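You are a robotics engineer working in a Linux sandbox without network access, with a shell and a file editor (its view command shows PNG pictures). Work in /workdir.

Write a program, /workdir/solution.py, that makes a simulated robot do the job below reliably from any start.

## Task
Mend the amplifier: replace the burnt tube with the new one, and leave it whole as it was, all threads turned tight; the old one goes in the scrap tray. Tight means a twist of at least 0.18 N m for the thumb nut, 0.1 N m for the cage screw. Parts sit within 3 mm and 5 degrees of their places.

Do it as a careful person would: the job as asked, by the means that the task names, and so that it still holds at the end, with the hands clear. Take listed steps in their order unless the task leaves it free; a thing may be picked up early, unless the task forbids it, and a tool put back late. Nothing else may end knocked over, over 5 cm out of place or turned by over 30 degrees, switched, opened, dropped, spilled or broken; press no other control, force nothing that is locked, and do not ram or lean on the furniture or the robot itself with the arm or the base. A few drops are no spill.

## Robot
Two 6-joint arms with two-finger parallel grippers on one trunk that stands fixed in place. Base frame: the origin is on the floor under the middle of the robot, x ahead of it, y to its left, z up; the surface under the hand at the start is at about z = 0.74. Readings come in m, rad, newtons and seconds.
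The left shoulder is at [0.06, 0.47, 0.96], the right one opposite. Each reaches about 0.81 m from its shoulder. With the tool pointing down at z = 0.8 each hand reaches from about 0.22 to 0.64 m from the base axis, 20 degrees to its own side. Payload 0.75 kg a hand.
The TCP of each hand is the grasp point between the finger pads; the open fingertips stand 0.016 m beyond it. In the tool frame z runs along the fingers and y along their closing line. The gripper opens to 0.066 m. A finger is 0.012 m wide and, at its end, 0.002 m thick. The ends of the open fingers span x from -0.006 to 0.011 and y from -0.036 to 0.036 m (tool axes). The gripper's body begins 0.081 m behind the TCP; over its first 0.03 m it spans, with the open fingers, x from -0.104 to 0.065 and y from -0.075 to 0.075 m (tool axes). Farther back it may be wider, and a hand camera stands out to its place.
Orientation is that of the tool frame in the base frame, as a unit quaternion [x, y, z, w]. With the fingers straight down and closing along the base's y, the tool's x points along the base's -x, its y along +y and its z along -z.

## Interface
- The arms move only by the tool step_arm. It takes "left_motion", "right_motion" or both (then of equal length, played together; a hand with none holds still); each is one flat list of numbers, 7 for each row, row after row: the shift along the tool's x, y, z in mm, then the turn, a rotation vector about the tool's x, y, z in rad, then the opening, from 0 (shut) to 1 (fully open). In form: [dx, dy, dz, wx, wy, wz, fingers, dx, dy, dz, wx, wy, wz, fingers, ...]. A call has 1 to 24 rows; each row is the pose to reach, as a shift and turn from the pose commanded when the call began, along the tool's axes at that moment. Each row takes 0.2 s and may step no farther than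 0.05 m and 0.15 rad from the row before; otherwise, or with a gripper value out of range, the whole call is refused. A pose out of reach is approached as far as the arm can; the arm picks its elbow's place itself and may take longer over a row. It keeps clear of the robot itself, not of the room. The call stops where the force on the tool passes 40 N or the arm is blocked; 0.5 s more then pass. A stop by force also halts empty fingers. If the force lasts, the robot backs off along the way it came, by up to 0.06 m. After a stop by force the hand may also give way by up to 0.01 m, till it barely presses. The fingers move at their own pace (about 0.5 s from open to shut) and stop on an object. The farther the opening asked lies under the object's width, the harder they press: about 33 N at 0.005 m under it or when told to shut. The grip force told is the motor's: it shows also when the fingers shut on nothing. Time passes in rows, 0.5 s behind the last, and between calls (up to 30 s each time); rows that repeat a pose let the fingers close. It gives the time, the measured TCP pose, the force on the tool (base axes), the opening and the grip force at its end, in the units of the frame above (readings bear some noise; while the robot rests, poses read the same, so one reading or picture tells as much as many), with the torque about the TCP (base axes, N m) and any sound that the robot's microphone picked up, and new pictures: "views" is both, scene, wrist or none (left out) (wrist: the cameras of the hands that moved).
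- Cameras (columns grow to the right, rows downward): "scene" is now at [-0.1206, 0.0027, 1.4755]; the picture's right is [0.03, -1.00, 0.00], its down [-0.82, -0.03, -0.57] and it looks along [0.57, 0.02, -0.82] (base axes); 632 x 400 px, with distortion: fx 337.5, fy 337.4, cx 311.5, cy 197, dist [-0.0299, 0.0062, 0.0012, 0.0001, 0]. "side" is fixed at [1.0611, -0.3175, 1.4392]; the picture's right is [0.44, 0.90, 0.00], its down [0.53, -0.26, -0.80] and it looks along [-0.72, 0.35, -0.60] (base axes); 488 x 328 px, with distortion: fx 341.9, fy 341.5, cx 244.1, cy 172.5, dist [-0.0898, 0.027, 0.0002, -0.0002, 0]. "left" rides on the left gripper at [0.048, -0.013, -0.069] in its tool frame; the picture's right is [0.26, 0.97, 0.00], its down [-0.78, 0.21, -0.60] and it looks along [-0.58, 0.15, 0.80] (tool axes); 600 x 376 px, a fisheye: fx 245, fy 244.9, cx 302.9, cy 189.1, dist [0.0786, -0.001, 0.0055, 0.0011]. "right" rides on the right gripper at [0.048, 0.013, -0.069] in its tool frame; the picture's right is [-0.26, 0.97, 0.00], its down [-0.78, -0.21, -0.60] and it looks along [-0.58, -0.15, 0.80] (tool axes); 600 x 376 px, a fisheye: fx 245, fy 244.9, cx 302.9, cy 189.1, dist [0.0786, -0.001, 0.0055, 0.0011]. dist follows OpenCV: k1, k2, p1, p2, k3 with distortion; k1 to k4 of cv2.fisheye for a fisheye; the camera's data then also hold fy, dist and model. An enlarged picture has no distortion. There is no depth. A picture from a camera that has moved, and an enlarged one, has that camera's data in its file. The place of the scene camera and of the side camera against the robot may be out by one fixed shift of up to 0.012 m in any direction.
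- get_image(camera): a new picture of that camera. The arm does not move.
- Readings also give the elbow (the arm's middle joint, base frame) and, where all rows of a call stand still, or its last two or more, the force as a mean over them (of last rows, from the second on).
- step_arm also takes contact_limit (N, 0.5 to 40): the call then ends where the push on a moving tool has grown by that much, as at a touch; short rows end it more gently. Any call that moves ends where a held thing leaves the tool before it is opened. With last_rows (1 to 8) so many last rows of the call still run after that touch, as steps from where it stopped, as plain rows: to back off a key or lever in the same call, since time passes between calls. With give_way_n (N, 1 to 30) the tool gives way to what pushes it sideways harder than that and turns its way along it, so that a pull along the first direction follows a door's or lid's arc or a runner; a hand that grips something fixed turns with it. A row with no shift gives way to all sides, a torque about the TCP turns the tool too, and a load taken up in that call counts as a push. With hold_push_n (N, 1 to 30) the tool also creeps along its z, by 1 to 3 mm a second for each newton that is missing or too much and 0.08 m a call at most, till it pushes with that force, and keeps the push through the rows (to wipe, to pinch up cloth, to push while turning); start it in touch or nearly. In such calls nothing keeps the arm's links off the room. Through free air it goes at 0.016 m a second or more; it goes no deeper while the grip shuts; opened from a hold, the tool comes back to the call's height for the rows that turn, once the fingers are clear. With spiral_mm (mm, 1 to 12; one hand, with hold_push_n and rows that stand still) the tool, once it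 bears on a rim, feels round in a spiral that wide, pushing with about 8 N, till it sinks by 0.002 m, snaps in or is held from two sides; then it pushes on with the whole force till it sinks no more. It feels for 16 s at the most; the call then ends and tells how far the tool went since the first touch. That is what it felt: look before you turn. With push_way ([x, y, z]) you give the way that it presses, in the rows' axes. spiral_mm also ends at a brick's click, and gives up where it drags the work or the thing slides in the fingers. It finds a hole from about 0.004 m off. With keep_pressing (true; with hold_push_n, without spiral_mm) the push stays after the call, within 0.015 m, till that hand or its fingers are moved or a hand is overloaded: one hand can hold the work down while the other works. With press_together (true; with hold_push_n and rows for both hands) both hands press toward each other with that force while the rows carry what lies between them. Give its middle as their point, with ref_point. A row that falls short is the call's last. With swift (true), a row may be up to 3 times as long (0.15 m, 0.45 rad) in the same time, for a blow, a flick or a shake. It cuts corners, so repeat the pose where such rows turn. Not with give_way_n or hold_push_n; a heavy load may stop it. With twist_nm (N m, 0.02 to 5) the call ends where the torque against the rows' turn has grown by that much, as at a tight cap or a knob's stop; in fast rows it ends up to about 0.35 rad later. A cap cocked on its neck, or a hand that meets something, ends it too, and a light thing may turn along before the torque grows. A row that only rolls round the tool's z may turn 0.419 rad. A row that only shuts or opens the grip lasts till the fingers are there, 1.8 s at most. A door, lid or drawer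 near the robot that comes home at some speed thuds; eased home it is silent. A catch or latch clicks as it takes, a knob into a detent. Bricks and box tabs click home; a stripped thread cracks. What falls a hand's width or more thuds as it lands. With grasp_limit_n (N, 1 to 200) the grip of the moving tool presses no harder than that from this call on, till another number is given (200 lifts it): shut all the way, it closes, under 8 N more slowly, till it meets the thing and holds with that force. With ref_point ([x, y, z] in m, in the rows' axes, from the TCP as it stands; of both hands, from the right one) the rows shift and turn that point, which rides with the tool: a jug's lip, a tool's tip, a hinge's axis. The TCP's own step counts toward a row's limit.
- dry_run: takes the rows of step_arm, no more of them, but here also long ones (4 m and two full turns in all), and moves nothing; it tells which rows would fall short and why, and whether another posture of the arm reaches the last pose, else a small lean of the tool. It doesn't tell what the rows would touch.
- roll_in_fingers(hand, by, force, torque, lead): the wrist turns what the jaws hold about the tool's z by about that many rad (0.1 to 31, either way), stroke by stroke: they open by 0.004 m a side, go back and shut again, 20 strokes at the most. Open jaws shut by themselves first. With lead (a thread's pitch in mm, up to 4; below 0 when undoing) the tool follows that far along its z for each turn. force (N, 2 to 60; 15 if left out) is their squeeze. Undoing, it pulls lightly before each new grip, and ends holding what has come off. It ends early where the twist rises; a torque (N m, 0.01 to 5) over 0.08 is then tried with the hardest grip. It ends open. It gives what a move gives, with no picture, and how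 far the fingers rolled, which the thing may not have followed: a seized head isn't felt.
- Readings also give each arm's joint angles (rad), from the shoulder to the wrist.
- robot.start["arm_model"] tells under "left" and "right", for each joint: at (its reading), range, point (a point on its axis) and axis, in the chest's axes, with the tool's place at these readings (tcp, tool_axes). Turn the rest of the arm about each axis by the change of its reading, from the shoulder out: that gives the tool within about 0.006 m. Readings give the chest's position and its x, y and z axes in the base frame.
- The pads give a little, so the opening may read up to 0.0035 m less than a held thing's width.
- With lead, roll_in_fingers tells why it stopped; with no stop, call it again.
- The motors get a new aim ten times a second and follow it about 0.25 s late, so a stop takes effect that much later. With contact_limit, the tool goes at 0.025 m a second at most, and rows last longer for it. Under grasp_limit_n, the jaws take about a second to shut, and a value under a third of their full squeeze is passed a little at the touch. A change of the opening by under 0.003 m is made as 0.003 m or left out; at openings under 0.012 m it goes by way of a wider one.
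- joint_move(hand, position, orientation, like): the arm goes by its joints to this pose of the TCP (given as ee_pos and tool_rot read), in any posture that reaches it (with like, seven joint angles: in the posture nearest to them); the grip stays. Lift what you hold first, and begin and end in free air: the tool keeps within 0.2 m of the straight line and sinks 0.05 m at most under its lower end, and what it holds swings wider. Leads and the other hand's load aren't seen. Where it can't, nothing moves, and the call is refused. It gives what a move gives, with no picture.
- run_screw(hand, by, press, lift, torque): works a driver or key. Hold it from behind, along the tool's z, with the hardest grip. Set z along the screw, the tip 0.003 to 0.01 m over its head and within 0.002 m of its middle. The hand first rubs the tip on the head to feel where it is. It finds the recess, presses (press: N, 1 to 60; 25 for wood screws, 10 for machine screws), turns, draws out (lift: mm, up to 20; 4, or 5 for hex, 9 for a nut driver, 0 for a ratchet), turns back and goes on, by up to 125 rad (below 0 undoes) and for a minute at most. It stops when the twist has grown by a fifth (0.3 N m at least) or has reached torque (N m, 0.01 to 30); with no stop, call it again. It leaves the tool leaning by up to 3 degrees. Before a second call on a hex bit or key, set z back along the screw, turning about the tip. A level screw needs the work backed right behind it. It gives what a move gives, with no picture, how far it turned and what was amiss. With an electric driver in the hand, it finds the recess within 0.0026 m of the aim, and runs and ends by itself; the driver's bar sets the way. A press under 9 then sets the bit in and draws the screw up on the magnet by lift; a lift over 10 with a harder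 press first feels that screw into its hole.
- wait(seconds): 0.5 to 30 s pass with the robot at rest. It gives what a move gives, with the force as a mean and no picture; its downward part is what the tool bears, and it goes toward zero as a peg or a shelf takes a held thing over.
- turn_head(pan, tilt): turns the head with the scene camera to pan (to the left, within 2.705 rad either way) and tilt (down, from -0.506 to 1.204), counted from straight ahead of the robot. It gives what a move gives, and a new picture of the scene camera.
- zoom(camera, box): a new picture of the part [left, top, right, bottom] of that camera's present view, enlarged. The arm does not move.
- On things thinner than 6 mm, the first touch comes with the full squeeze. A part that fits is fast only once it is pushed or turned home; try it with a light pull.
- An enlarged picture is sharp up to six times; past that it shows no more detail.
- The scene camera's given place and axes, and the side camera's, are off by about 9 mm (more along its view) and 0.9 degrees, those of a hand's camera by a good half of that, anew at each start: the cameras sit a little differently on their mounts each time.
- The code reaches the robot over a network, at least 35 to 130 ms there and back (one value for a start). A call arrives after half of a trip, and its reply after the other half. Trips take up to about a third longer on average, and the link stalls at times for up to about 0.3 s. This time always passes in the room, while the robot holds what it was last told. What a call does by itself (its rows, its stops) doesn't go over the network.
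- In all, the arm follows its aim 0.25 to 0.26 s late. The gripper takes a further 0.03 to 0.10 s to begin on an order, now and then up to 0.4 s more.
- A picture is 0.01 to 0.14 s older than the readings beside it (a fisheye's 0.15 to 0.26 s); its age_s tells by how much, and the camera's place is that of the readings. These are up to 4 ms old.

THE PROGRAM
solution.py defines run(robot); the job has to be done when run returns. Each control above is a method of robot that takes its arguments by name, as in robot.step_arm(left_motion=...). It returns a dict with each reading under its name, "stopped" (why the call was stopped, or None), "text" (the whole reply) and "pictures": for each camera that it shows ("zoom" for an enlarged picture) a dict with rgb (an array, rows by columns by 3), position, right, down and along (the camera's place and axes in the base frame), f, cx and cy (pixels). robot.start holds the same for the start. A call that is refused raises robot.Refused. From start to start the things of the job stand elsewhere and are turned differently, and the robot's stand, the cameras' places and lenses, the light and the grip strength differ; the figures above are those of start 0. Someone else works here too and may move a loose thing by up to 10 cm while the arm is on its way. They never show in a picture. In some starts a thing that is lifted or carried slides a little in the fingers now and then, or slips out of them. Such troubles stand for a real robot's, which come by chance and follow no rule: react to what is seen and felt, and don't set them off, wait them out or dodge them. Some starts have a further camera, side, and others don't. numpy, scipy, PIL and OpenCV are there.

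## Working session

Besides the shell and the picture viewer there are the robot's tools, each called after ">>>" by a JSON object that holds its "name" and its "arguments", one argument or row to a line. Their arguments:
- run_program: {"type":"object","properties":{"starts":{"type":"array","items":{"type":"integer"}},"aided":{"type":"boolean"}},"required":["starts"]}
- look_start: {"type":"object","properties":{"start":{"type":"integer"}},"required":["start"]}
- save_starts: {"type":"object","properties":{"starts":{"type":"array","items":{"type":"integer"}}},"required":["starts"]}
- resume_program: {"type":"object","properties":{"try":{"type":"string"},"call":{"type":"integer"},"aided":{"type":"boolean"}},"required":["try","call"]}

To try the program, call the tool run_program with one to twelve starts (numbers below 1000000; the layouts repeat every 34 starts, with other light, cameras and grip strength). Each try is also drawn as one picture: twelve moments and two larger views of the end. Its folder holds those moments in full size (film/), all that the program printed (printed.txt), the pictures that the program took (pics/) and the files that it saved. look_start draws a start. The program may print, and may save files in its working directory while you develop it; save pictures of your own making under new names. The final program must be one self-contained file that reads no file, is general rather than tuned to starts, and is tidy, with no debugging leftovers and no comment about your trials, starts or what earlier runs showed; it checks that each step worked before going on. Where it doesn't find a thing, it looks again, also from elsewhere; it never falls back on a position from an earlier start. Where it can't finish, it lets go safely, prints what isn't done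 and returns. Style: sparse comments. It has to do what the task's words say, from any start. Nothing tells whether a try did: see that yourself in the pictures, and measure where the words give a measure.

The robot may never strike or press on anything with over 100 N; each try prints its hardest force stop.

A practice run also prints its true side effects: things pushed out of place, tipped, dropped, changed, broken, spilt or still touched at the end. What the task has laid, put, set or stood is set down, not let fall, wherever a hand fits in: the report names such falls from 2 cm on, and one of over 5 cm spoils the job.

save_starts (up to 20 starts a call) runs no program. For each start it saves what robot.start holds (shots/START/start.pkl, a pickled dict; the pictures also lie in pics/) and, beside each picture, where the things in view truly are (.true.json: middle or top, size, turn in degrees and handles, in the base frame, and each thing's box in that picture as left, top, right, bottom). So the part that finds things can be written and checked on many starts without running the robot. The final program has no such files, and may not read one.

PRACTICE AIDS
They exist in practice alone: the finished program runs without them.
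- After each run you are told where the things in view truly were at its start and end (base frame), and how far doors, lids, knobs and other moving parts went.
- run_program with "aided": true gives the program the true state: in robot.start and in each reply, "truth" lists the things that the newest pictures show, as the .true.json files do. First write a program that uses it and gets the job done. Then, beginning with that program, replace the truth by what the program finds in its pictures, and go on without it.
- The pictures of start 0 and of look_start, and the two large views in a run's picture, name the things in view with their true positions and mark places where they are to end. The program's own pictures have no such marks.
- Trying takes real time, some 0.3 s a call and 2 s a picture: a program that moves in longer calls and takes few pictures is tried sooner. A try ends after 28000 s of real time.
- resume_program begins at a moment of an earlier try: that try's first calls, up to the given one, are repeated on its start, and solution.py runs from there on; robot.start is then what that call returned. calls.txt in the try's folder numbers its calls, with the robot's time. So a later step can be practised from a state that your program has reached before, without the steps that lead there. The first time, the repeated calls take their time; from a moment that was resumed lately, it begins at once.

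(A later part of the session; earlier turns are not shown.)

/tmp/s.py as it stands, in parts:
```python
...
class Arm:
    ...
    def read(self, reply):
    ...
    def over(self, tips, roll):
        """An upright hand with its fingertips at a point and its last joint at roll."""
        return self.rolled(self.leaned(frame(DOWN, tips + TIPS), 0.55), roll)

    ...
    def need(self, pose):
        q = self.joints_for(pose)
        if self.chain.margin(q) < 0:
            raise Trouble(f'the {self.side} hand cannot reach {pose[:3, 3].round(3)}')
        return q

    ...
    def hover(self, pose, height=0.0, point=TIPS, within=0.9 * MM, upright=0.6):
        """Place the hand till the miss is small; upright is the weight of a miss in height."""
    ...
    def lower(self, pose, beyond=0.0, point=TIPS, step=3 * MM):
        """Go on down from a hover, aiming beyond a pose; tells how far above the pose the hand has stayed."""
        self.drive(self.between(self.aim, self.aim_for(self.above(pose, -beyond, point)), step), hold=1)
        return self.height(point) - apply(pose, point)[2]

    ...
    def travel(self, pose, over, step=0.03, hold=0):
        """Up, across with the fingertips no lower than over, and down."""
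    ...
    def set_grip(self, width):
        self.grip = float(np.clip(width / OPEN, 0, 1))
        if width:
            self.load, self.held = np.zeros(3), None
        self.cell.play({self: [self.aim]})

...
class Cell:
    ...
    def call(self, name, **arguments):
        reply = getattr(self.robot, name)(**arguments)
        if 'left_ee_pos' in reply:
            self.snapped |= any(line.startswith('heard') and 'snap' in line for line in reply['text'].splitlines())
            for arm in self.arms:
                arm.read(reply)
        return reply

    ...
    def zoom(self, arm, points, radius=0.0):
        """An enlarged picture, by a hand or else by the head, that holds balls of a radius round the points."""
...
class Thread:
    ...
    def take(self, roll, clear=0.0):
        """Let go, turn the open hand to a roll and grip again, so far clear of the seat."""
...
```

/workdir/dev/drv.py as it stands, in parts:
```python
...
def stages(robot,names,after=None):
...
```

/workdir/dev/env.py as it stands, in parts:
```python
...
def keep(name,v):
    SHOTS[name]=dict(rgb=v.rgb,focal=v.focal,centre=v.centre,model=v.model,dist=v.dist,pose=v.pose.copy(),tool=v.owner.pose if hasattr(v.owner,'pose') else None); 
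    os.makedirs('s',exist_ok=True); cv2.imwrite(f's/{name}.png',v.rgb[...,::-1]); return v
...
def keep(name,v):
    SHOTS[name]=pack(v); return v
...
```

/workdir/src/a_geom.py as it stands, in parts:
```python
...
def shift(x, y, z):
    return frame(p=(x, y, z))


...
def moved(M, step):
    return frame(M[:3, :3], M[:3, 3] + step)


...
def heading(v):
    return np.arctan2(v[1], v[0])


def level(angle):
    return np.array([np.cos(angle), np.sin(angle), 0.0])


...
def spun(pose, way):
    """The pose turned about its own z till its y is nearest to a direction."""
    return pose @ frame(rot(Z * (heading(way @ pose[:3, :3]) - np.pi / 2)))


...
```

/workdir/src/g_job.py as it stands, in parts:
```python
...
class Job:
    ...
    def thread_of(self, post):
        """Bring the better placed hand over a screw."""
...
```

View /workdir/v/a.png

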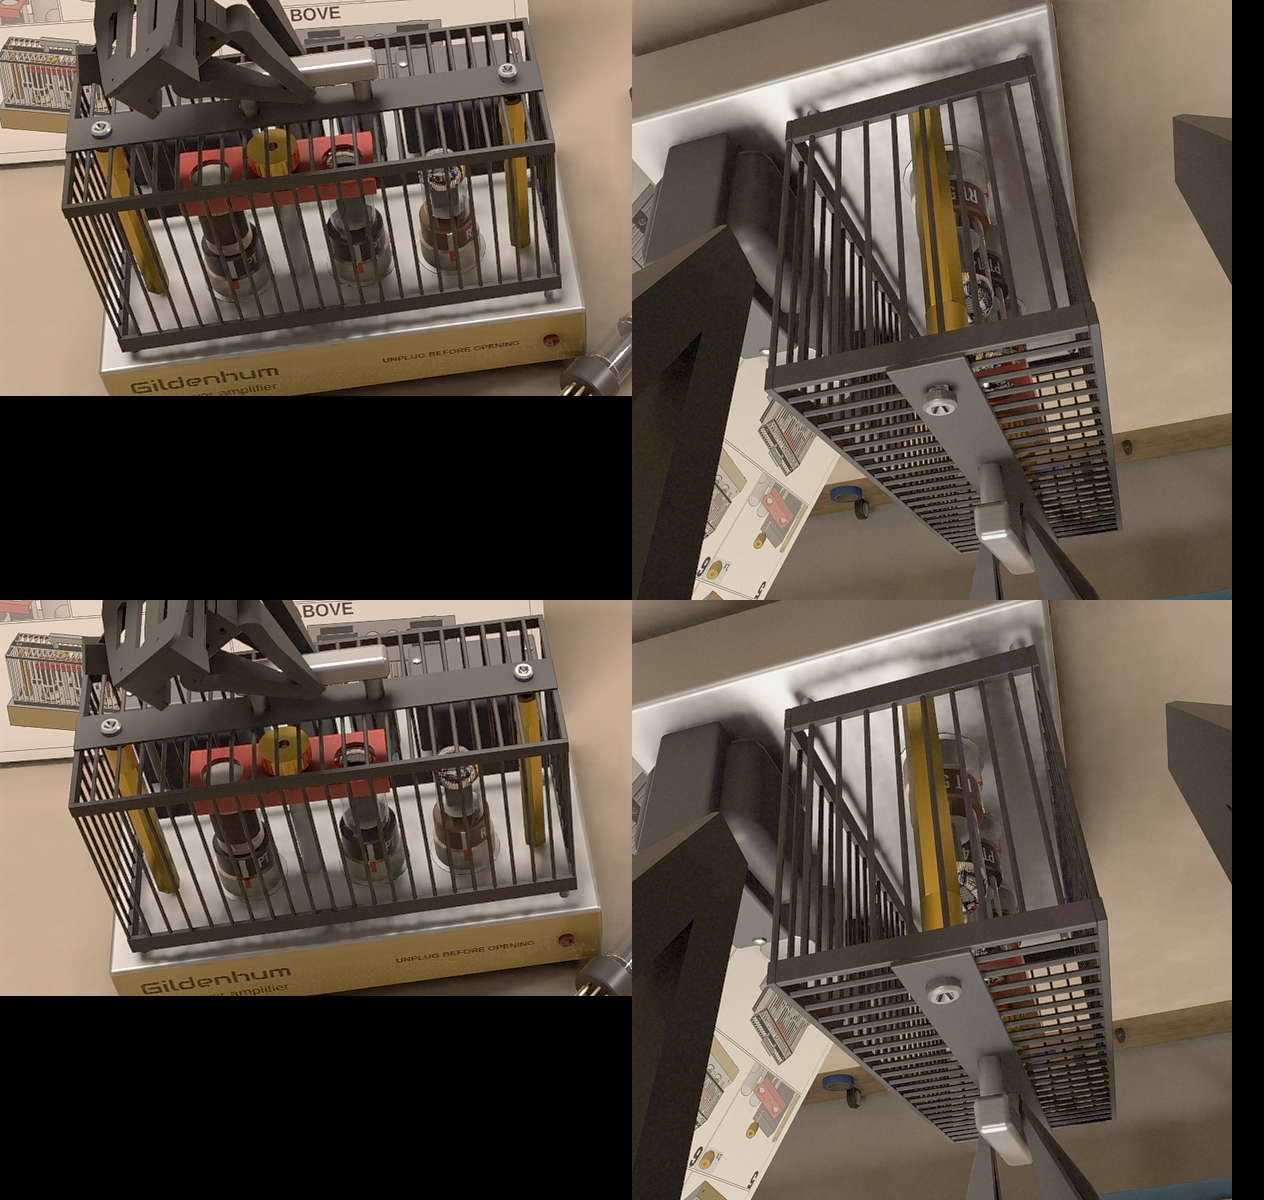

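```bash
cd /workdir && cat > solution.py <<'E'
exec(open('/workdir/dev/drv.py').read())
def tr(job,tag):
    r=job.cell.call('get_image',camera='scene'); T=[t for t in r.get('truth') or [] if t['name'] in ('cage screw',) and t['centre'][1]>0.06]
    print(tag,[((np.array(t['centre'])*1000-[459,168,916]).round().astype(int).tolist(),t['tilt']) for t in T]); return T[0] if T else None
def test(job):
    arm=job.left; th=job.thread_of(0); seat=th.seat.copy(); print(seat); tr(job,'start')
    for k,az in enumerate((0.3,2.0,3.5,5.0,1.0,4.2)):
        th.take(0.0); P=arm.pose
        arm.go(moved(P,Z*0.005),step=0.002,hold=1)
        arm.go(moved(arm.pose,level(az)*0.003),step=0.002,hold=1)
        arm.set_grip(0.04); arm.go(moved(arm.pose,Z*0.012),hold=2)
        t=tr(job,f'leaned {k}')
        if t['tilt']<20: continue
        arm.travel(arm.over(seat+Z*0.026,0.0),0,hold=1); keep(f'l{k}',job.cell.zoom(arm,seat+Z*0.004,0.02))
        job.cell.call('wait',seconds=8); t=tr(job,'   later')
        v=np.array(t['centre'][:2])-[0.459,0.168]; way=level(heading(v))
        pose=min((spun(th.pose(0,0),s*way) for s in (1,-1)),key=lambda M:abs(arm.need(M)[5]))
        roll=arm.need(pose)[5]; pose=th.pose(roll,0.003)@shift(-0.0015,0,0)
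        arm.set_grip(0.036); arm.hover(pose,0.012); arm.lower(pose)
        tr(job,f'   down {(gap(pose,arm.pose)[:3]*1000).round(1)}')
        for w in np.arange(0.03,0.0125,-0.004): arm.set_grip(w)
        tr(job,f'   w={arm.width*1000:.1f}')
        arm.set_grip(0); tr(job,f'   w={arm.width*1000:.1f}')
        arm.set_grip(th.opening); t=tr(job,'   open')
        if t['tilt']>20: break
    pickle.dump(seat,open('seat.pkl','wb'))
def run(robot): stages(robot,[test])
E
```

```text
(no output)
```

>>> {"name": "resume_program", "arguments": {
  "try": "065_start218",
  "call": 142,
  "aided": true
}}

```text
start 218: the program ran to its end; ended at 408 s after 97 calls; force stops 0; side effects: none; picture: runs/071_start218/film.png
truly, at the start (base frame, m): tube retainer bar middle [0.459, 0.084, 0.879], turned -90.0 degrees; tube cage middle [0.459, 0.06, 0.873], turned -90.0 degrees; rectifier tube middle [0.459, -0.006, 0.838], turned -90.0 degrees; tube middle [0.459, 0.048, 0.842], turned -90.0 degrees; tube middle [0.388, -0.091, 0.755], turned 53.0 degrees; thumb nut middle [0.459, 0.084, 0.893], turned -90.0 degrees; cage screw middle [0.459, 0.168, 0.916], turned -90.0 degrees; burnt tube middle [0.459, 0.12, 0.842], turned -90.0 degrees; scrap top [0.575, -0.272, 0.744], turned -108.0 degrees; cross screwdriver middle [0.529, -0.148, 0.755], turned 0.0 degrees; tube power amplifier middle [0.495, 0.06, 0.829], turned -90.0 degrees; scrap tray middle [0.575, -0.272, 0.756], turned -108.0 degrees
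truly, at the end (base frame, m): tube retainer bar middle [0.459, 0.084, 0.879], turned -90.0 degrees; tube cage middle [0.459, 0.06, 0.873], turned -90.0 degrees; rectifier tube middle [0.459, -0.006, 0.838], turned -90.0 degrees; tube middle [0.459, 0.048, 0.842], turned -90.0 degrees; tube middle [0.388, -0.091, 0.755], turned 53.0 degrees; thumb nut middle [0.459, 0.084, 0.893], turned -90.0 degrees; cage screw middle [0.457, 0.164, 0.923], turned 11.0 degrees; burnt tube middle [0.459, 0.12, 0.842], turned -90.0 degrees; scrap top [0.575, -0.272, 0.744], turned -108.0 degrees; tube power amplifier middle [0.495, 0.06, 0.829], turned -90.0 degrees; leaflet middle [0.714, 0.128, 0.873], turned -93.0 degrees; cross screwdriver middle [0.529, -0.148, 0.755], turned 0.0 degrees; scrap tray middle [0.575, -0.272, 0.756], turned -108.0 degrees
restored /workdir/runs/065_start218/ck_279.2_u1.pkl
[0.4564 0.1733 0.9178]
start [([0, 0, 6], 0)]
leaned 0 [([-3, -2, 7], 62)]
   later [([-3, -2, 7], 62)]
   down [-0.3  0.7 -0.5] [([-3, -2, 7], 62)]
   w=13.9 [([0, 0, 6], 0)]
   w=9.5 [([0, 0, 6], 0)]
   open [([0, 0, 6], 0)]
leaned 1 [([0, 0, 6], 0)]
leaned 2 [([0, 0, 6], 0)]
leaned 3 [([0, 0, 6], 0)]
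leaned 4 [([-4, 1, 7], 62)]
   later [([-4, 1, 7], 62)]
   down [ 0.6 -0.1  0.2] [([-4, 1, 7], 62)]
   w=13.9 [([-2, -4, 7], 62)]
   w=3.2 [([-1, -6, 8], 71)]
   open [([-2, -4, 7], 63)]
test ok t=408 n=97 real=103
```

```bash
cd /workdir; wc -l src/*.py; cat src/a_geom.py src/b_arm.py
```

```text
   282 src/a_geom.py
   387 src/b_arm.py
    76 src/c_calib.py
   121 src/d_fit.py
   113 src/d_parts.py
   161 src/e_find.py
   104 src/f_thread.py
   876 src/g_job.py
    12 src/h_run.py
  2132 total
"""Swap the burnt tube of a caged amplifier with two light arms and their cameras."""
import re
from dataclasses import dataclass
from functools import cached_property, partial

import cv2
import numpy as np
from scipy import ndimage
from scipy.optimize import least_squares
from scipy.spatial.transform import Rotation

MM = 0.001
X, Y, Z = np.eye(3)
DOWN = np.diag([-1.0, 1.0, -1.0])


class Trouble(Exception):
    """A step that did not work."""


class Lost(Trouble):
    """A held thing is no longer in the fingers; the cell keeps where that happened."""

    def __init__(self, arm):
        super().__init__(f'something has slipped out of the {arm.side} hand')
        arm.cell.fallen, arm.held = arm.pose @ arm.held, None


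# ---------------------------------------------------------------- geometry

def rot(v):
    return cv2.Rodrigues(np.asarray(v, float))[0]


def rotvec(R):
    return Rotation.from_matrix(R).as_rotvec()


def frame(R=np.eye(3), p=(0, 0, 0)):
    M = np.eye(4)
    M[:3, :3], M[:3, 3] = R, p
    return M


def shift(x, y, z):
    return frame(p=(x, y, z))


def inv(M):
    return frame(M[:3, :3].T, -M[:3, :3].T @ M[:3, 3])


def apply(M, points):
    return np.asarray(points, float) @ M[:3, :3].T + M[:3, 3]


def unit(v):
    v = np.asarray(v, float)
    return v / (np.linalg.norm(v, axis=-1, keepdims=True) + 1e-12)


def norm(v):
    return np.linalg.norm(v, axis=-1)


def wrap(angle, period=2 * np.pi):
    return (angle + period / 2) % period - period / 2


def square_up(R):
    u, _, vt = np.linalg.svd(R)
    return u @ vt


def moved(M, step):
    return frame(M[:3, :3], M[:3, 3] + step)


def nudged(M, twist):
    """M shifted by twist[:3] and turned about its own origin by twist[3:], in base axes."""
    return frame(rot(twist[3:]) @ M[:3, :3], M[:3, 3] + twist[:3])


def gap(A, B):
    """The twist that takes A to B."""
    return np.r_[B[:3, 3] - A[:3, 3], rotvec(B[:3, :3] @ A[:3, :3].T)]


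def about(point, turn):
    R = rot(turn)
    return frame(R, point - R @ point)


def swing(a, b):
    """The shortest rotation vector that takes direction a to direction b."""
    a, b = unit(a), unit(b)
    c = np.cross(a, b)
    return unit(c) * np.arctan2(norm(c), a @ b)


def heading(v):
    return np.arctan2(v[1], v[0])


def level(angle):
    return np.array([np.cos(angle), np.sin(angle), 0.0])


def flat_pose(x, y, z, yaw):
    return frame(rot(Z * yaw), (x, y, z))


def down(yaw=0.0, lean=(0, 0, 0)):
    return rot(lean) @ rot(Z * yaw) @ DOWN


def spun(pose, way):
    """The pose turned about its own z till its y is nearest to a direction."""
    return pose @ frame(rot(Z * (heading(way @ pose[:3, :3]) - np.pi / 2)))


def meet(origins, directions):
    """The point nearest to a set of rays."""
    A = np.eye(3) - directions[:, :, None] * directions[:, None, :]
    return np.linalg.solve(A.sum(0) + 1e-9 * np.eye(3), np.einsum('nij,nj->i', A, origins))


# ---------------------------------------------------------------- the hand's shape

OPEN = 0.066
TIP = 0.0162
TIPS = Z * TIP


def finger_section(z, opening):
    """The bounds in x and |y| of a wedge-shaped finger at a tool z."""
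    up = TIP - z
    return (-0.0019 - 0.42 * up, 0.0082 + 0.25 * up + 0.3 * np.maximum(up - 0.05, 0),
            opening / 2 + 0.08 * up, opening / 2 + 0.002 + 0.48 * up)


def in_fingers(points, opening, margin=0.6 * MM):
    x, y, z = np.moveaxis(points, -1, 0)
    back, front, inner, outer = finger_section(z, opening)
    return ((z < TIP + margin) & (x > back - margin) & (x < front + margin)
            & (np.abs(y) > inner - margin) & (np.abs(y) < outer + margin))


def hand_points(opening):
    """Points on the fingers, the camera and the gripper's body, in tool axes."""
    points = []
    for z in np.r_[np.arange(TIP, -0.03, -0.005), np.arange(-0.036, -0.081, -0.011)]:
        back, front, inner, outer = finger_section(z, opening)
        points += [(x, s * y, z) for x in np.linspace(back, front, 5) for y in (inner, (inner + outer) / 2, outer) for s in (1, -1)]
    points += [(x, y, z) for x in np.linspace(-0.104, 0.065, 14) for y in np.linspace(-0.075, 0.075, 13) for z in (-0.081, -0.111)]
    points += [(0.048 + 0.8 * d, y, -0.069 + 0.6 * d) for d in (-0.02, 0, 0.02) for y in np.linspace(-0.033, 0.033, 7)]
    return np.array(points)


def box(pose, size, middle):
    """A box whose size and middle are given in mm in the axes of a pose."""
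    return pose @ shift(*np.multiply(middle, MM)), np.multiply(size, MM / 2)


def clearance(points, boxes):
    nearest = 1.0
    for pose, half in boxes:
        out = np.abs(apply(inv(pose), points)) - half
        nearest = min(nearest, (norm(out.clip(0)) + out.max(1).clip(None, 0)).min())
    return nearest


# ---------------------------------------------------------------- pictures

class View:
    """A picture with its lens; the owner turns the told camera pose into the true one."""

    tube = None

    def __init__(self, picture, owner=None):
        self.rgb = picture['rgb']
        self.size = np.array(self.rgb.shape[1::-1])
        self.focal = np.array([picture['f'], picture.get('fy', picture['f'])])
        self.centre = np.array([picture['cx'], picture['cy']])
        self.model, self.dist = picture.get('model'), picture.get('dist')
        axes = np.array([picture['right'], picture['down'], picture['along']]).T
        self.told = frame(square_up(axes), picture['position'])
        self.owner = owner
        if owner:
            self.joints, self.opening = owner.q.copy(), owner.width
        self.cache = {}
        self.update()

    def update(self):
        self.pose = self.owner.camera_pose(self) if self.owner else self.told
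        self.eye = self.pose[:3, 3]
        self.tool = self.owner.pose_at(self.joints) if self.owner else None

    def without(self, error):
        """Move the camera so that it shows things where they are, not off by an error."""
        self.pose = inv(error) @ self.pose
        self.eye = self.pose[:3, 3]
        return self

    @property
    def grey(self):
        return cv2.cvtColor(self.rgb, cv2.COLOR_RGB2GRAY).astype(np.float32)

    def hides(self, points):
        """Which points the camera's own fingers, or a tube in them, stand in front of."""
        if self.tool is None:
            return np.zeros(len(points), bool)
        eye, points = apply(inv(self.tool), self.eye), apply(inv(self.tool), points)
        way = points - eye
        share = np.minimum(np.linspace(0.03, 0.16, 44) / norm(way)[:, None], 0.99)
        samples = eye + way[:, None] * share[..., None]
        hidden = in_fingers(samples, self.opening)
        if self.tube is not None:
            samples = apply(inv(self.tube), samples)
            hidden |= (norm(samples[..., :2]) < 0.018) & (np.abs(samples[..., 2] - 0.031) < 0.046)
        return hidden.any(1)

    @cached_property
    def fingers(self):
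        """A mask of the pixels that show the camera's own fingers."""
        width, height = self.size
        if self.tool is None:
            return np.zeros((height, width), np.uint8)
        uv = np.stack(np.meshgrid(np.arange(3, width, 6), np.arange(3, height, 6)), -1)
        mask = self.hides(self.eye + self.rays(uv).reshape(-1, 3)).reshape(uv.shape[:2]).astype(np.uint8)
        return cv2.resize(cv2.dilate(mask, np.ones((3, 3))), (width, height), interpolation=cv2.INTER_NEAREST)

    def lens(self, P):
        k = self.dist
        if self.model == 'fisheye':
            r = np.hypot(P[..., 0], P[..., 1]) + 1e-12
            t = np.arctan2(r, P[..., 2])
            xy = P[..., :2] * (t * np.polyval([*k[::-1], 1], t * t) / r)[..., None]
        else:
            xy = P[..., :2] / np.maximum(P[..., 2:], 1e-4)
            if self.model == 'radial':
                x, y = xy[..., 0], xy[..., 1]
                r2 = np.minimum(x * x + y * y, 2.5)
                s = 1 + r2 * (k[0] + r2 * (k[1] + r2 * k[4]))
                xy = np.stack([x * s + 2 * k[2] * x * y + k[3] * (r2 + 2 * x * x),
                               y * s + k[2] * (r2 + 2 * y * y) + 2 * k[3] * x * y], -1)
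        return xy * self.focal + self.centre

    def bearings(self, uv):
        uv = np.asarray(uv, float)
        xy = (uv - self.centre) / self.focal
        if self.model == 'fisheye':
            t = np.linspace(0, 1.7, 600)
            t = np.interp(norm(xy), t * np.polyval([*self.dist[::-1], 1], t * t), t)[..., None]
            return np.concatenate([unit(xy) * np.sin(t), np.cos(t)], -1)
        P = np.concatenate([xy, np.ones_like(xy[..., :1])], -1)
        for _ in range(8 if self.model else 0):
            P[..., :2] += (uv - self.lens(P)) / self.focal
        return unit(P)

    def project(self, points):
        return self.lens((np.asarray(points, float) - self.eye) @ self.pose[:3, :3])

    def rays(self, uv):
        return self.bearings(uv) @ self.pose[:3, :3].T

    def on_plane(self, uv, z):
        d = self.rays(uv)
        return self.eye + d * ((z - self.eye[2]) / d[..., 2:])

    def inside(self, uv, margin=2):
        ok = np.all((uv >= margin) & (uv <= self.size - 1 - margin), axis=-1)
        if self.model == 'fisheye':
            ok &= norm(uv - self.centre) < 0.49 * self.size[0] - margin
        return ok

    def sample(self, image, uv):
        flat = np.asarray(uv, np.float32).reshape(-1, 2)
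        count = len(flat)
        flat = np.concatenate([flat, np.zeros((-count % 512 + 512, 2), np.float32)]).reshape(-1, 512, 2)
        out = cv2.remap(image, flat, None, cv2.INTER_LINEAR, borderMode=cv2.BORDER_REPLICATE)
        return out.reshape(-1, *image.shape[2:])[:count].reshape(*np.shape(uv)[:-1], *image.shape[2:])


# ---------------------------------------------------------------- arms

JOINTS = [0, 1, 3, 4, 5, 6]
BAND = np.array([2.2, 15.5, 6.5, 2.0, 3.0, 2.5]) * MM       # half the dead band of each joint, rad
STIFFNESS = np.array([52.0, 125.0, 220.0, 20.0, 55.0, 10.0])  # N m per rad


class Chain:
    """Kinematics of one arm."""

    def __init__(self, start, side):
        model = start['arm_model'][side]
        chest = frame(np.array(start['chest axes']).T, start['chest position'])
        self.zero = np.array(model['at'])[JOINTS]
        self.points = apply(chest, np.array(model['point'])[JOINTS])
        self.axes = unit(np.array(model['axis'])[JOINTS] @ chest[:3, :3].T)
        self.tool = chest @ frame(square_up(np.array(model['tool_axes']).T), model['tcp'])
        self.low, self.high = np.array(model['range'])[JOINTS].T
        upper, fore = self.points[2] - self.points[1], self.points[4] - self.points[2]
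        self.straight = self.zero[2] - swing(upper, fore) @ self.axes[2]
        self.spin = np.sign(self.axes[5] @ self.tool[:3, 2])

    def links(self, q):
        M, points, axes = np.eye(4), [], []
        for point, axis, turn in zip(self.points, self.axes, q - self.zero):
            points.append(apply(M, point))
            axes.append(M[:3, :3] @ axis)
            M = M @ about(point, axis * turn)
        return M @ self.tool, np.array(points), np.array(axes)

    def forward(self, q):
        return self.links(q)[0]

    def jacobian(self, q):
        M, points, axes = self.links(q)
        return M, np.vstack([np.cross(axes, M[:3, 3] - points).T, axes.T])

    def solve(self, pose, q):
        q = np.array(q, float)
        for _ in range(40):
            M, J = self.jacobian(q)
            error = gap(M, pose)
            if np.abs(error).max() < 1e-6:
                return q
            step = np.linalg.solve(J.T @ J + 1e-6 * np.eye(6), J.T @ error)
            q += step / max(1, np.abs(step).max() / 0.3)
            q[2] = max(q[2], self.straight + 0.02)
        return None

    def guess(self, pose):
        """Joints for a pose, elbow up and wrist bent down; None if out of reach."""
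        _, points, _ = self.links(self.zero)
        wrist = apply(pose, apply(inv(self.tool), points[4]))
        q = np.array([self.zero[0], 0.3, 1.2, 0.0, 1.4, 0.0])
        q[0] += wrap(heading(wrist - points[1]) - heading(points[4] - points[1])) * self.axes[0, 2]
        M = self.forward(q)
        tilt = rot(swing(M[:3, 2], pose[:3, 2])) @ M[:3, :3]
        q[5] = rotvec(pose[:3, :3] @ tilt.T) @ pose[:3, 2] * self.spin
        q = self.solve(pose, q)
        if q is not None:
            q[5] = wrap(q[5])
        return q

    def margin(self, q):
        if q is None:
            return -1.0
        return min((q - self.low).min(), (self.high - q).min(), q[2] - self.straight - 0.12, q[4] - 0.2)


class Arm:
    """One arm. Joint values are those that are read; poses are true ones."""

    def __init__(self, cell, side):
        self.cell, self.side = cell, side
        self.sign = 1 if side == 'left' else -1
        self.chain = Chain(cell.robot.start, side)
        self.errors = np.zeros(12)
        self.grip, self.held = 1.0, None
        self.load, self.bias, self.lead = np.zeros(3), np.zeros(3), np.zeros(6)
        self.read(cell.robot.start)
        self.aim, self.adrift = self.q.copy(), True
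        self.lens = View(cell.robot.start['pictures'][side])
        self.eye = inv(self.chain.tool) @ self.lens.told

    def read(self, reply):
        get = lambda name: np.array(reply[f'{self.side}_{name}'], float)
        q = get('joint angles')[JOINTS]
        M, J = self.chain.jacobian(q)
        told = frame(Rotation.from_quat(get('tool_rot')).as_matrix(), get('ee_pos'))
        weight = np.array([1 / 0.0001] * 3 + [1 / 0.0007] * 3)
        A = np.vstack([J * weight[:, None], np.eye(6) / 0.0008])
        self.q = q + np.linalg.lstsq(A, np.r_[gap(M, told) * weight, np.zeros(6)], rcond=None)[0]
        self.width, self.squeeze = float(get('gripper_width')), float(get('grip_force'))
        self.force, self.moment = get('ft_force'), get('moment')

    def pose_at(self, q):
        return self.chain.forward(q + self.errors[:6])

    @property
    def pose(self):
        return self.pose_at(self.q)

    @property
    def mount(self):
        return self.eye @ frame(rot(self.errors[9:]), self.errors[6:9])

    def camera_pose(self, view):
        correction = self.pose_at(view.joints) @ inv(self.chain.forward(view.joints))
        return correction @ view.told @ frame(rot(self.errors[9:]), self.errors[6:9])

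    def joints_for(self, pose, near=None):
        q = self.chain.guess(pose) if near is None else self.chain.solve(pose, near + self.errors[:6])
        return None if q is None else q - self.errors[:6]

    def reaches(self, pose, margin=0.1):
        return self.chain.margin(self.joints_for(pose)) > margin

    def bend(self, pose):
        """How far the elbow is from straight at a pose."""
        q = self.joints_for(pose)
        return 0.0 if q is None else q[2] - self.chain.straight

    def allowed(self, pose):
        """Whether the robot lets the hand down to a pose, or would meet itself there."""
        high, low = (self.joints_for(M) for M in (self.raised(pose, 0.15), moved(pose, (-0.004, 0, -0.008))))
        if high is None or low is None:
            return False
        path = [*np.linspace(self.aim, high, 9)[1:], *np.linspace(high, low, 4)[1:]]
        rows = np.reshape(self.rows(path, 0.8), (-1, 7))
        for before, row in zip(rows, rows[1:]):
            row[3:6] = min(row[3:6], row[3:6] - 2 * np.pi * unit(row[3:6]), key=lambda turn: norm(turn - before[3:6]))
        return 'would meet' not in self.cell.call('dry_run', **{f'{self.side}_motion': rows.ravel().tolist()})['text']

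    def leaned(self, pose, bend=0.36):
        """The pose, leaning about its fingertips as little as brings it into reach."""
        tips = apply(pose, TIPS)
        away = np.cross(-Z, unit((tips - self.chain.points[1]) * [1, 1, 0]))
        works = lambda lean: self.bend(about(tips, away * lean) @ pose) > bend
        low, high = 0.0, 0.0 if works(0) else 1.0
        while high - low > 0.003:
            low, high = (low, (low + high) / 2) if works((low + high) / 2) else ((low + high) / 2, high)
        return about(tips, away * high) @ pose

    def raised(self, pose, height):
        return self.leaned(moved(pose, Z * height), 0.22)

    def over(self, tips, roll):
        """An upright hand with its fingertips at a point and its last joint at roll."""
        return self.rolled(self.leaned(frame(DOWN, tips + TIPS), 0.55), roll)

    def rolled(self, pose, roll):
        """The pose turned about its z so that the last joint stands at roll."""
        q = self.joints_for(pose)
        if q is None:
            raise Trouble(f'the {self.side} hand cannot reach {pose[:3, 3].round(3)}')
        return self.pose_at(np.r_[q[:5], roll])

    def rolling(self, aim, to, step=0.41):
        return [np.r_[aim[:5], t] for t in np.linspace(aim[5], to, int(abs(to - aim[5]) / step) + 2)[1:]]

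    def roll(self, to, step=0.41, **options):
        self.cell.play({self: self.rolling(self.aim, to, step)}, **options)

    def rows(self, aims, grips):
        back, out = inv(self.chain.forward(self.aim)), []
        for q, grip in zip(aims, np.broadcast_to(grips, len(aims))):
            M = back @ self.chain.forward(q)
            out += [*(M[:3, 3] / MM), *rotvec(M[:3, :3]), grip]
        return [float(v) for v in out]

    def sag(self, q, load=None, point=(0, 0, 0)):
        """How far the aim lies off the joints at rest while the tool exerts a force."""
        M, points, axes = self.chain.links(q + self.errors[:6])
        hand = (points[4] + M[:3, 3]) / 2
        lever = lambda j, at: np.cross(at - points[j], -Z) @ axes[j]
        sag = -np.array([0, 0.033 * (lever(1, points[2]) + lever(1, hand)), 0.02 * lever(2, hand),
                         0.06 * lever(3, hand), 0.03 * lever(4, hand), 0])
        load = self.load if load is None else self.load + load
        return sag + np.cross(axes, apply(M, point) - points) @ load / STIFFNESS

    def led(self, path):
        """Aims that lead the joints along a path through their friction."""
        aims, last, lead = [], self.q, np.clip(self.aim - self.q - self.sag(self.q), -BAND, BAND)
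        for q in path:
            lead = np.clip(lead + 4 * (q - last), -BAND, BAND)
            aims.append(q + self.sag(q) + lead)
            last = q
        return aims

    def need(self, pose):
        q = self.joints_for(pose)
        if self.chain.margin(q) < 0:
            raise Trouble(f'the {self.side} hand cannot reach {pose[:3, 3].round(3)}')
        return q

    def above(self, pose, height, point=TIPS):
        """The pose with a point of the tool raised, leaning a little so that shoulder and elbow both rise."""
        q, goal = self.need(pose), apply(pose, point) + Z * height
        tangent = unit(np.cross(Z, goal - self.chain.points[1]))
        axes = np.array([Z, np.cross(tangent, Z)])
        q[2] = max(q[2] - 1.5 * height, min(q[2], self.chain.straight + 0.2))
        for _ in range(4):
            M, J = self.chain.jacobian(q + self.errors[:6])
            J[:3] += np.cross(J[3:].T, M[:3, :3] @ point).T
            error = np.r_[goal - apply(M, point), axes @ gap(M, pose)[3:]]
            q[[0, 1, 3, 4, 5]] += np.linalg.solve(np.vstack([J[:3], axes @ J[3:]])[:, [0, 1, 3, 4, 5]], error)
        return self.pose_at(q)

    def aim_for(self, pose):
        q = self.need(moved(pose, self.bias))
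        return q + self.sag(q) + self.lead

    def place(self, pose, point=TIPS, height=0.014):
        """Come down to a pose from a little way up, each joint from a fixed side, and learn from the miss."""
        if self.adrift:
            self.go(self.above(self.pose, height, point))
            self.cell.anchor(self, self.q + self.sag(self.q))
        run = self.need(self.above(pose, height, point)) - self.need(pose)
        J = self.chain.jacobian(self.q)[1]
        run[[0, 3]] += np.where(np.abs(run[[0, 3]]) < 0.004, [0.005, -0.005 * np.sign(J[:3, 0] @ J[:3, 3])], 0)
        self.lead = np.clip(-4 * run, -BAND, BAND)
        goal = self.aim_for(pose)
        start = goal + run - 2 * self.lead
        path = self.between(self.aim, np.r_[start[:5], self.aim[5]])
        path += [path[-1]] + self.rolling(path[-1], start[5])
        self.drive(path + self.between(start, goal, 0.02), hold=1)
        miss = apply(pose, point) - apply(self.pose, point)
        if not self.adrift:
            self.bias = np.clip(self.bias + miss * np.interp(np.abs(miss), [0.5 * MM, 2 * MM], [0.4, 0.9]), -0.015, 0.015)
        return miss

    def hover(self, pose, height=0.0, point=TIPS, within=0.9 * MM, upright=0.6):
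        """Place the hand till the miss is small; upright is the weight of a miss in height."""
        last = 0.0
        for _ in range(7):
            miss = self.place(self.above(pose, height, point), point)
            rests = max(miss[2], last) < -MM and abs(miss[2] - last) < 0.3 * MM
            if rests or norm(miss * [1, 1, upright]) < within:
                return
            last = miss[2]

    def lower(self, pose, beyond=0.0, point=TIPS, step=3 * MM):
        """Go on down from a hover, aiming beyond a pose; tells how far above the pose the hand has stayed."""
        self.drive(self.between(self.aim, self.aim_for(self.above(pose, -beyond, point)), step), hold=1)
        return self.height(point) - apply(pose, point)[2]

    def feel_in(self, force=8):
        """Press down and feel round in a spiral till the held thing sinks."""
        self.cell.play({self: [self.aim] * 2}, hold_push_n=force, spiral_mm=4, push_way=(-self.pose[2, :3]).tolist())
        self.aim, self.adrift = self.q.copy(), True

    def height(self, point=TIPS):
        return apply(self.pose, point)[2]

    def bear(self, force, point=TIPS):
        """The aim at which the hand stays where it is and pushes down with a force (up, below zero)."""
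        way = -np.sign(self.chain.jacobian(self.q)[1][2]) * [0, 1, 1, 0, 0, 0]
        return self.q + self.sag(self.q, -Z * force, point) + way * BAND * np.clip(force / 2, -1, 1)

    def push(self, force, point=TIPS, hold=0):
        self.cell.play({self: self.between(self.aim, self.bear(force, point), 0.008, 0.04)}, hold=hold)

    def route(self, *poses, step=0.03, turn=0.12):
        path, last = [], self.q
        for pose in poses:
            q = self.need(pose)
            path += self.between(last, q, step, turn)
            last = q
        path = self.led(path)
        return self.between(self.aim, path[0], 0.035, 0.13) + path[1:]

    def drive(self, path, hold=0):
        """Play aims that have to be followed to their end."""
        for _ in range(5):
            row = self.cell.play({self: path}, hold)
            if not self.cell.cut:
                return
            # Near full stretch the joints' friction alone can read as a blow.
            if self.q[2] - self.chain.straight > 0.75:
                break
            rest = path[min(row, len(path)) - 1:]
            path = self.between(self.aim, rest[0]) + rest[1:]
        raise Trouble(self.cell.cut)

    def go(self, *poses, step=0.03, hold=0):
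        self.drive(self.route(*poses, step=step), hold)

    def travel(self, pose, over, step=0.03, hold=0):
        """Up, across with the fingertips no lower than over, and down."""
        stops = [self.raised(M, over - apply(M, TIPS)[2]) for M in (self.pose, pose) if apply(M, TIPS)[2] < over - 0.003]
        if self.adrift:
            if self.height() < over - 0.003:
                self.go(stops.pop(0), step=step)
            self.cell.anchor(self, self.q + self.sag(self.q))
        if norm((pose - self.pose)[:3, 3]) > 0.1:
            self.bias = np.zeros(3)
        self.go(*stops, pose, step=step, hold=hold)

    def set_grip(self, width):
        self.grip = float(np.clip(width / OPEN, 0, 1))
        if width:
            self.load, self.held = np.zeros(3), None
        self.cell.play({self: [self.aim]})

    def let_go(self, opening, height=0.04):
        self.set_grip(opening)
        self.go(self.above(self.pose, height), step=0.012)

    def holds(self, width):
        """Whether the fingers are shut on something of about that width."""
        return self.squeeze > 5 and width - 4 * MM < self.width < width + 2 * MM

    def between(self, a, b, step=0.03, turn=0.12):
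        """Joint values along the straight line from joints a to joints b."""
        A, B = self.chain.forward(a), self.chain.forward(b)
        count = max(norm(B[:3, 3] - A[:3, 3]) / step, np.abs(b - a).max() / turn, 1)
        while True:
            path, last = [], A
            for t in np.linspace(0, 1, int(np.ceil(count)) + 1)[1:]:
                q = a + (b - a) * t
                line = frame(self.chain.forward(q)[:3, :3], A[:3, 3] + (B[:3, 3] - A[:3, 3]) * t)
                exact = self.chain.solve(line, q)
                path.append(exact if self.chain.margin(exact) > 0 else q)
            poses = [A] + [self.chain.forward(q) for q in path]
            steps = np.array([gap(P, Q) for P, Q in zip(poses, poses[1:])])
            if norm(steps[:, :3]).max() < 0.04 and norm(steps[:, 3:]).max() < 0.135:
                return path
            count *= 1.25


class Cell:
    """The robot: both arms and the head camera."""

    def __init__(self, robot):
        self.robot, self.cut, self.snapped, self.fallen = robot, '', False, None
        self.arms = self.left, self.right = Arm(self, 'left'), Arm(self, 'right')
        self.head = View(robot.start['pictures']['scene'])

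    def call(self, name, **arguments):
        reply = getattr(self.robot, name)(**arguments)
        if 'left_ee_pos' in reply:
            self.snapped |= any(line.startswith('heard') and 'snap' in line for line in reply['text'].splitlines())
            for arm in self.arms:
                arm.read(reply)
        return reply

    def play(self, paths, hold=0, **options):
        """Send joint aims to one or both arms; tells the number of the last row that was begun."""
        length = max(len(p) for p in paths.values()) + hold
        paths = {arm: list(p) + [p[-1]] * (length - len(p)) for arm, p in paths.items()}
        for i in range(0, length, 24):
            rows = {f'{arm.side}_motion': arm.rows(p[i:i + 24], arm.grip) for arm, p in paths.items()}
            reply = self.call('step_arm', **rows, **options)
            self.cut = (reply['stopped'] or 'out of reach' * ('out of reach' in reply['text'])).split(';')[0]
            for arm, p in paths.items():
                arm.aim = arm.q.copy() if self.cut else p[i:i + 24][-1].copy()
                arm.adrift |= bool(self.cut)
            for arm in self.arms:
                if arm.held is not None and (arm.width < 0.004 or f'({arm.side} hand): the held thing left' in self.cut):
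                    raise Lost(arm)
            if self.cut:
                return i + int(row[1] if (row := re.search(r'row (\d+)', self.cut)) else 1)
        return length

    def anchor(self, arm, q):
        """Give the arm an absolute aim, so that the aim is known again."""
        M = arm.chain.forward(q)
        self.call('joint_move', hand=arm.side, position=M[:3, 3].tolist(),
                  orientation=Rotation.from_matrix(M[:3, :3]).as_quat().tolist(), like=np.insert(q, 2, 0).tolist())
        arm.aim, arm.adrift = q.copy(), False

    def look(self, arm):
        view = View(self.call('get_image', camera=arm.side)['pictures'][arm.side], arm)
        view.tube = arm.held
        return view

    def zoom(self, arm, points, radius=0.0):
        """An enlarged picture, by a hand or else by the head, that holds balls of a radius round the points."""
        lens, eye, camera = (arm.lens, arm.pose @ arm.mount, arm.side) if arm else (self.head, self.head.pose, 'scene')
        points = np.atleast_2d(points)[:, None] + radius * np.vstack([eye[:3, :2].T, -eye[:3, :2].T])
        uv = lens.lens(apply(inv(eye), points.reshape(-1, 3)))
        low, high = np.clip(uv.min(0), 0, lens.size - 30), np.clip(uv.max(0), 30, lens.size)
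        high = np.maximum(high, low + 30)
        reply = self.call('zoom', camera=camera, box=[int(v) for v in (*low, *high)])
        return View(reply['pictures']['zoom'], arm)
```

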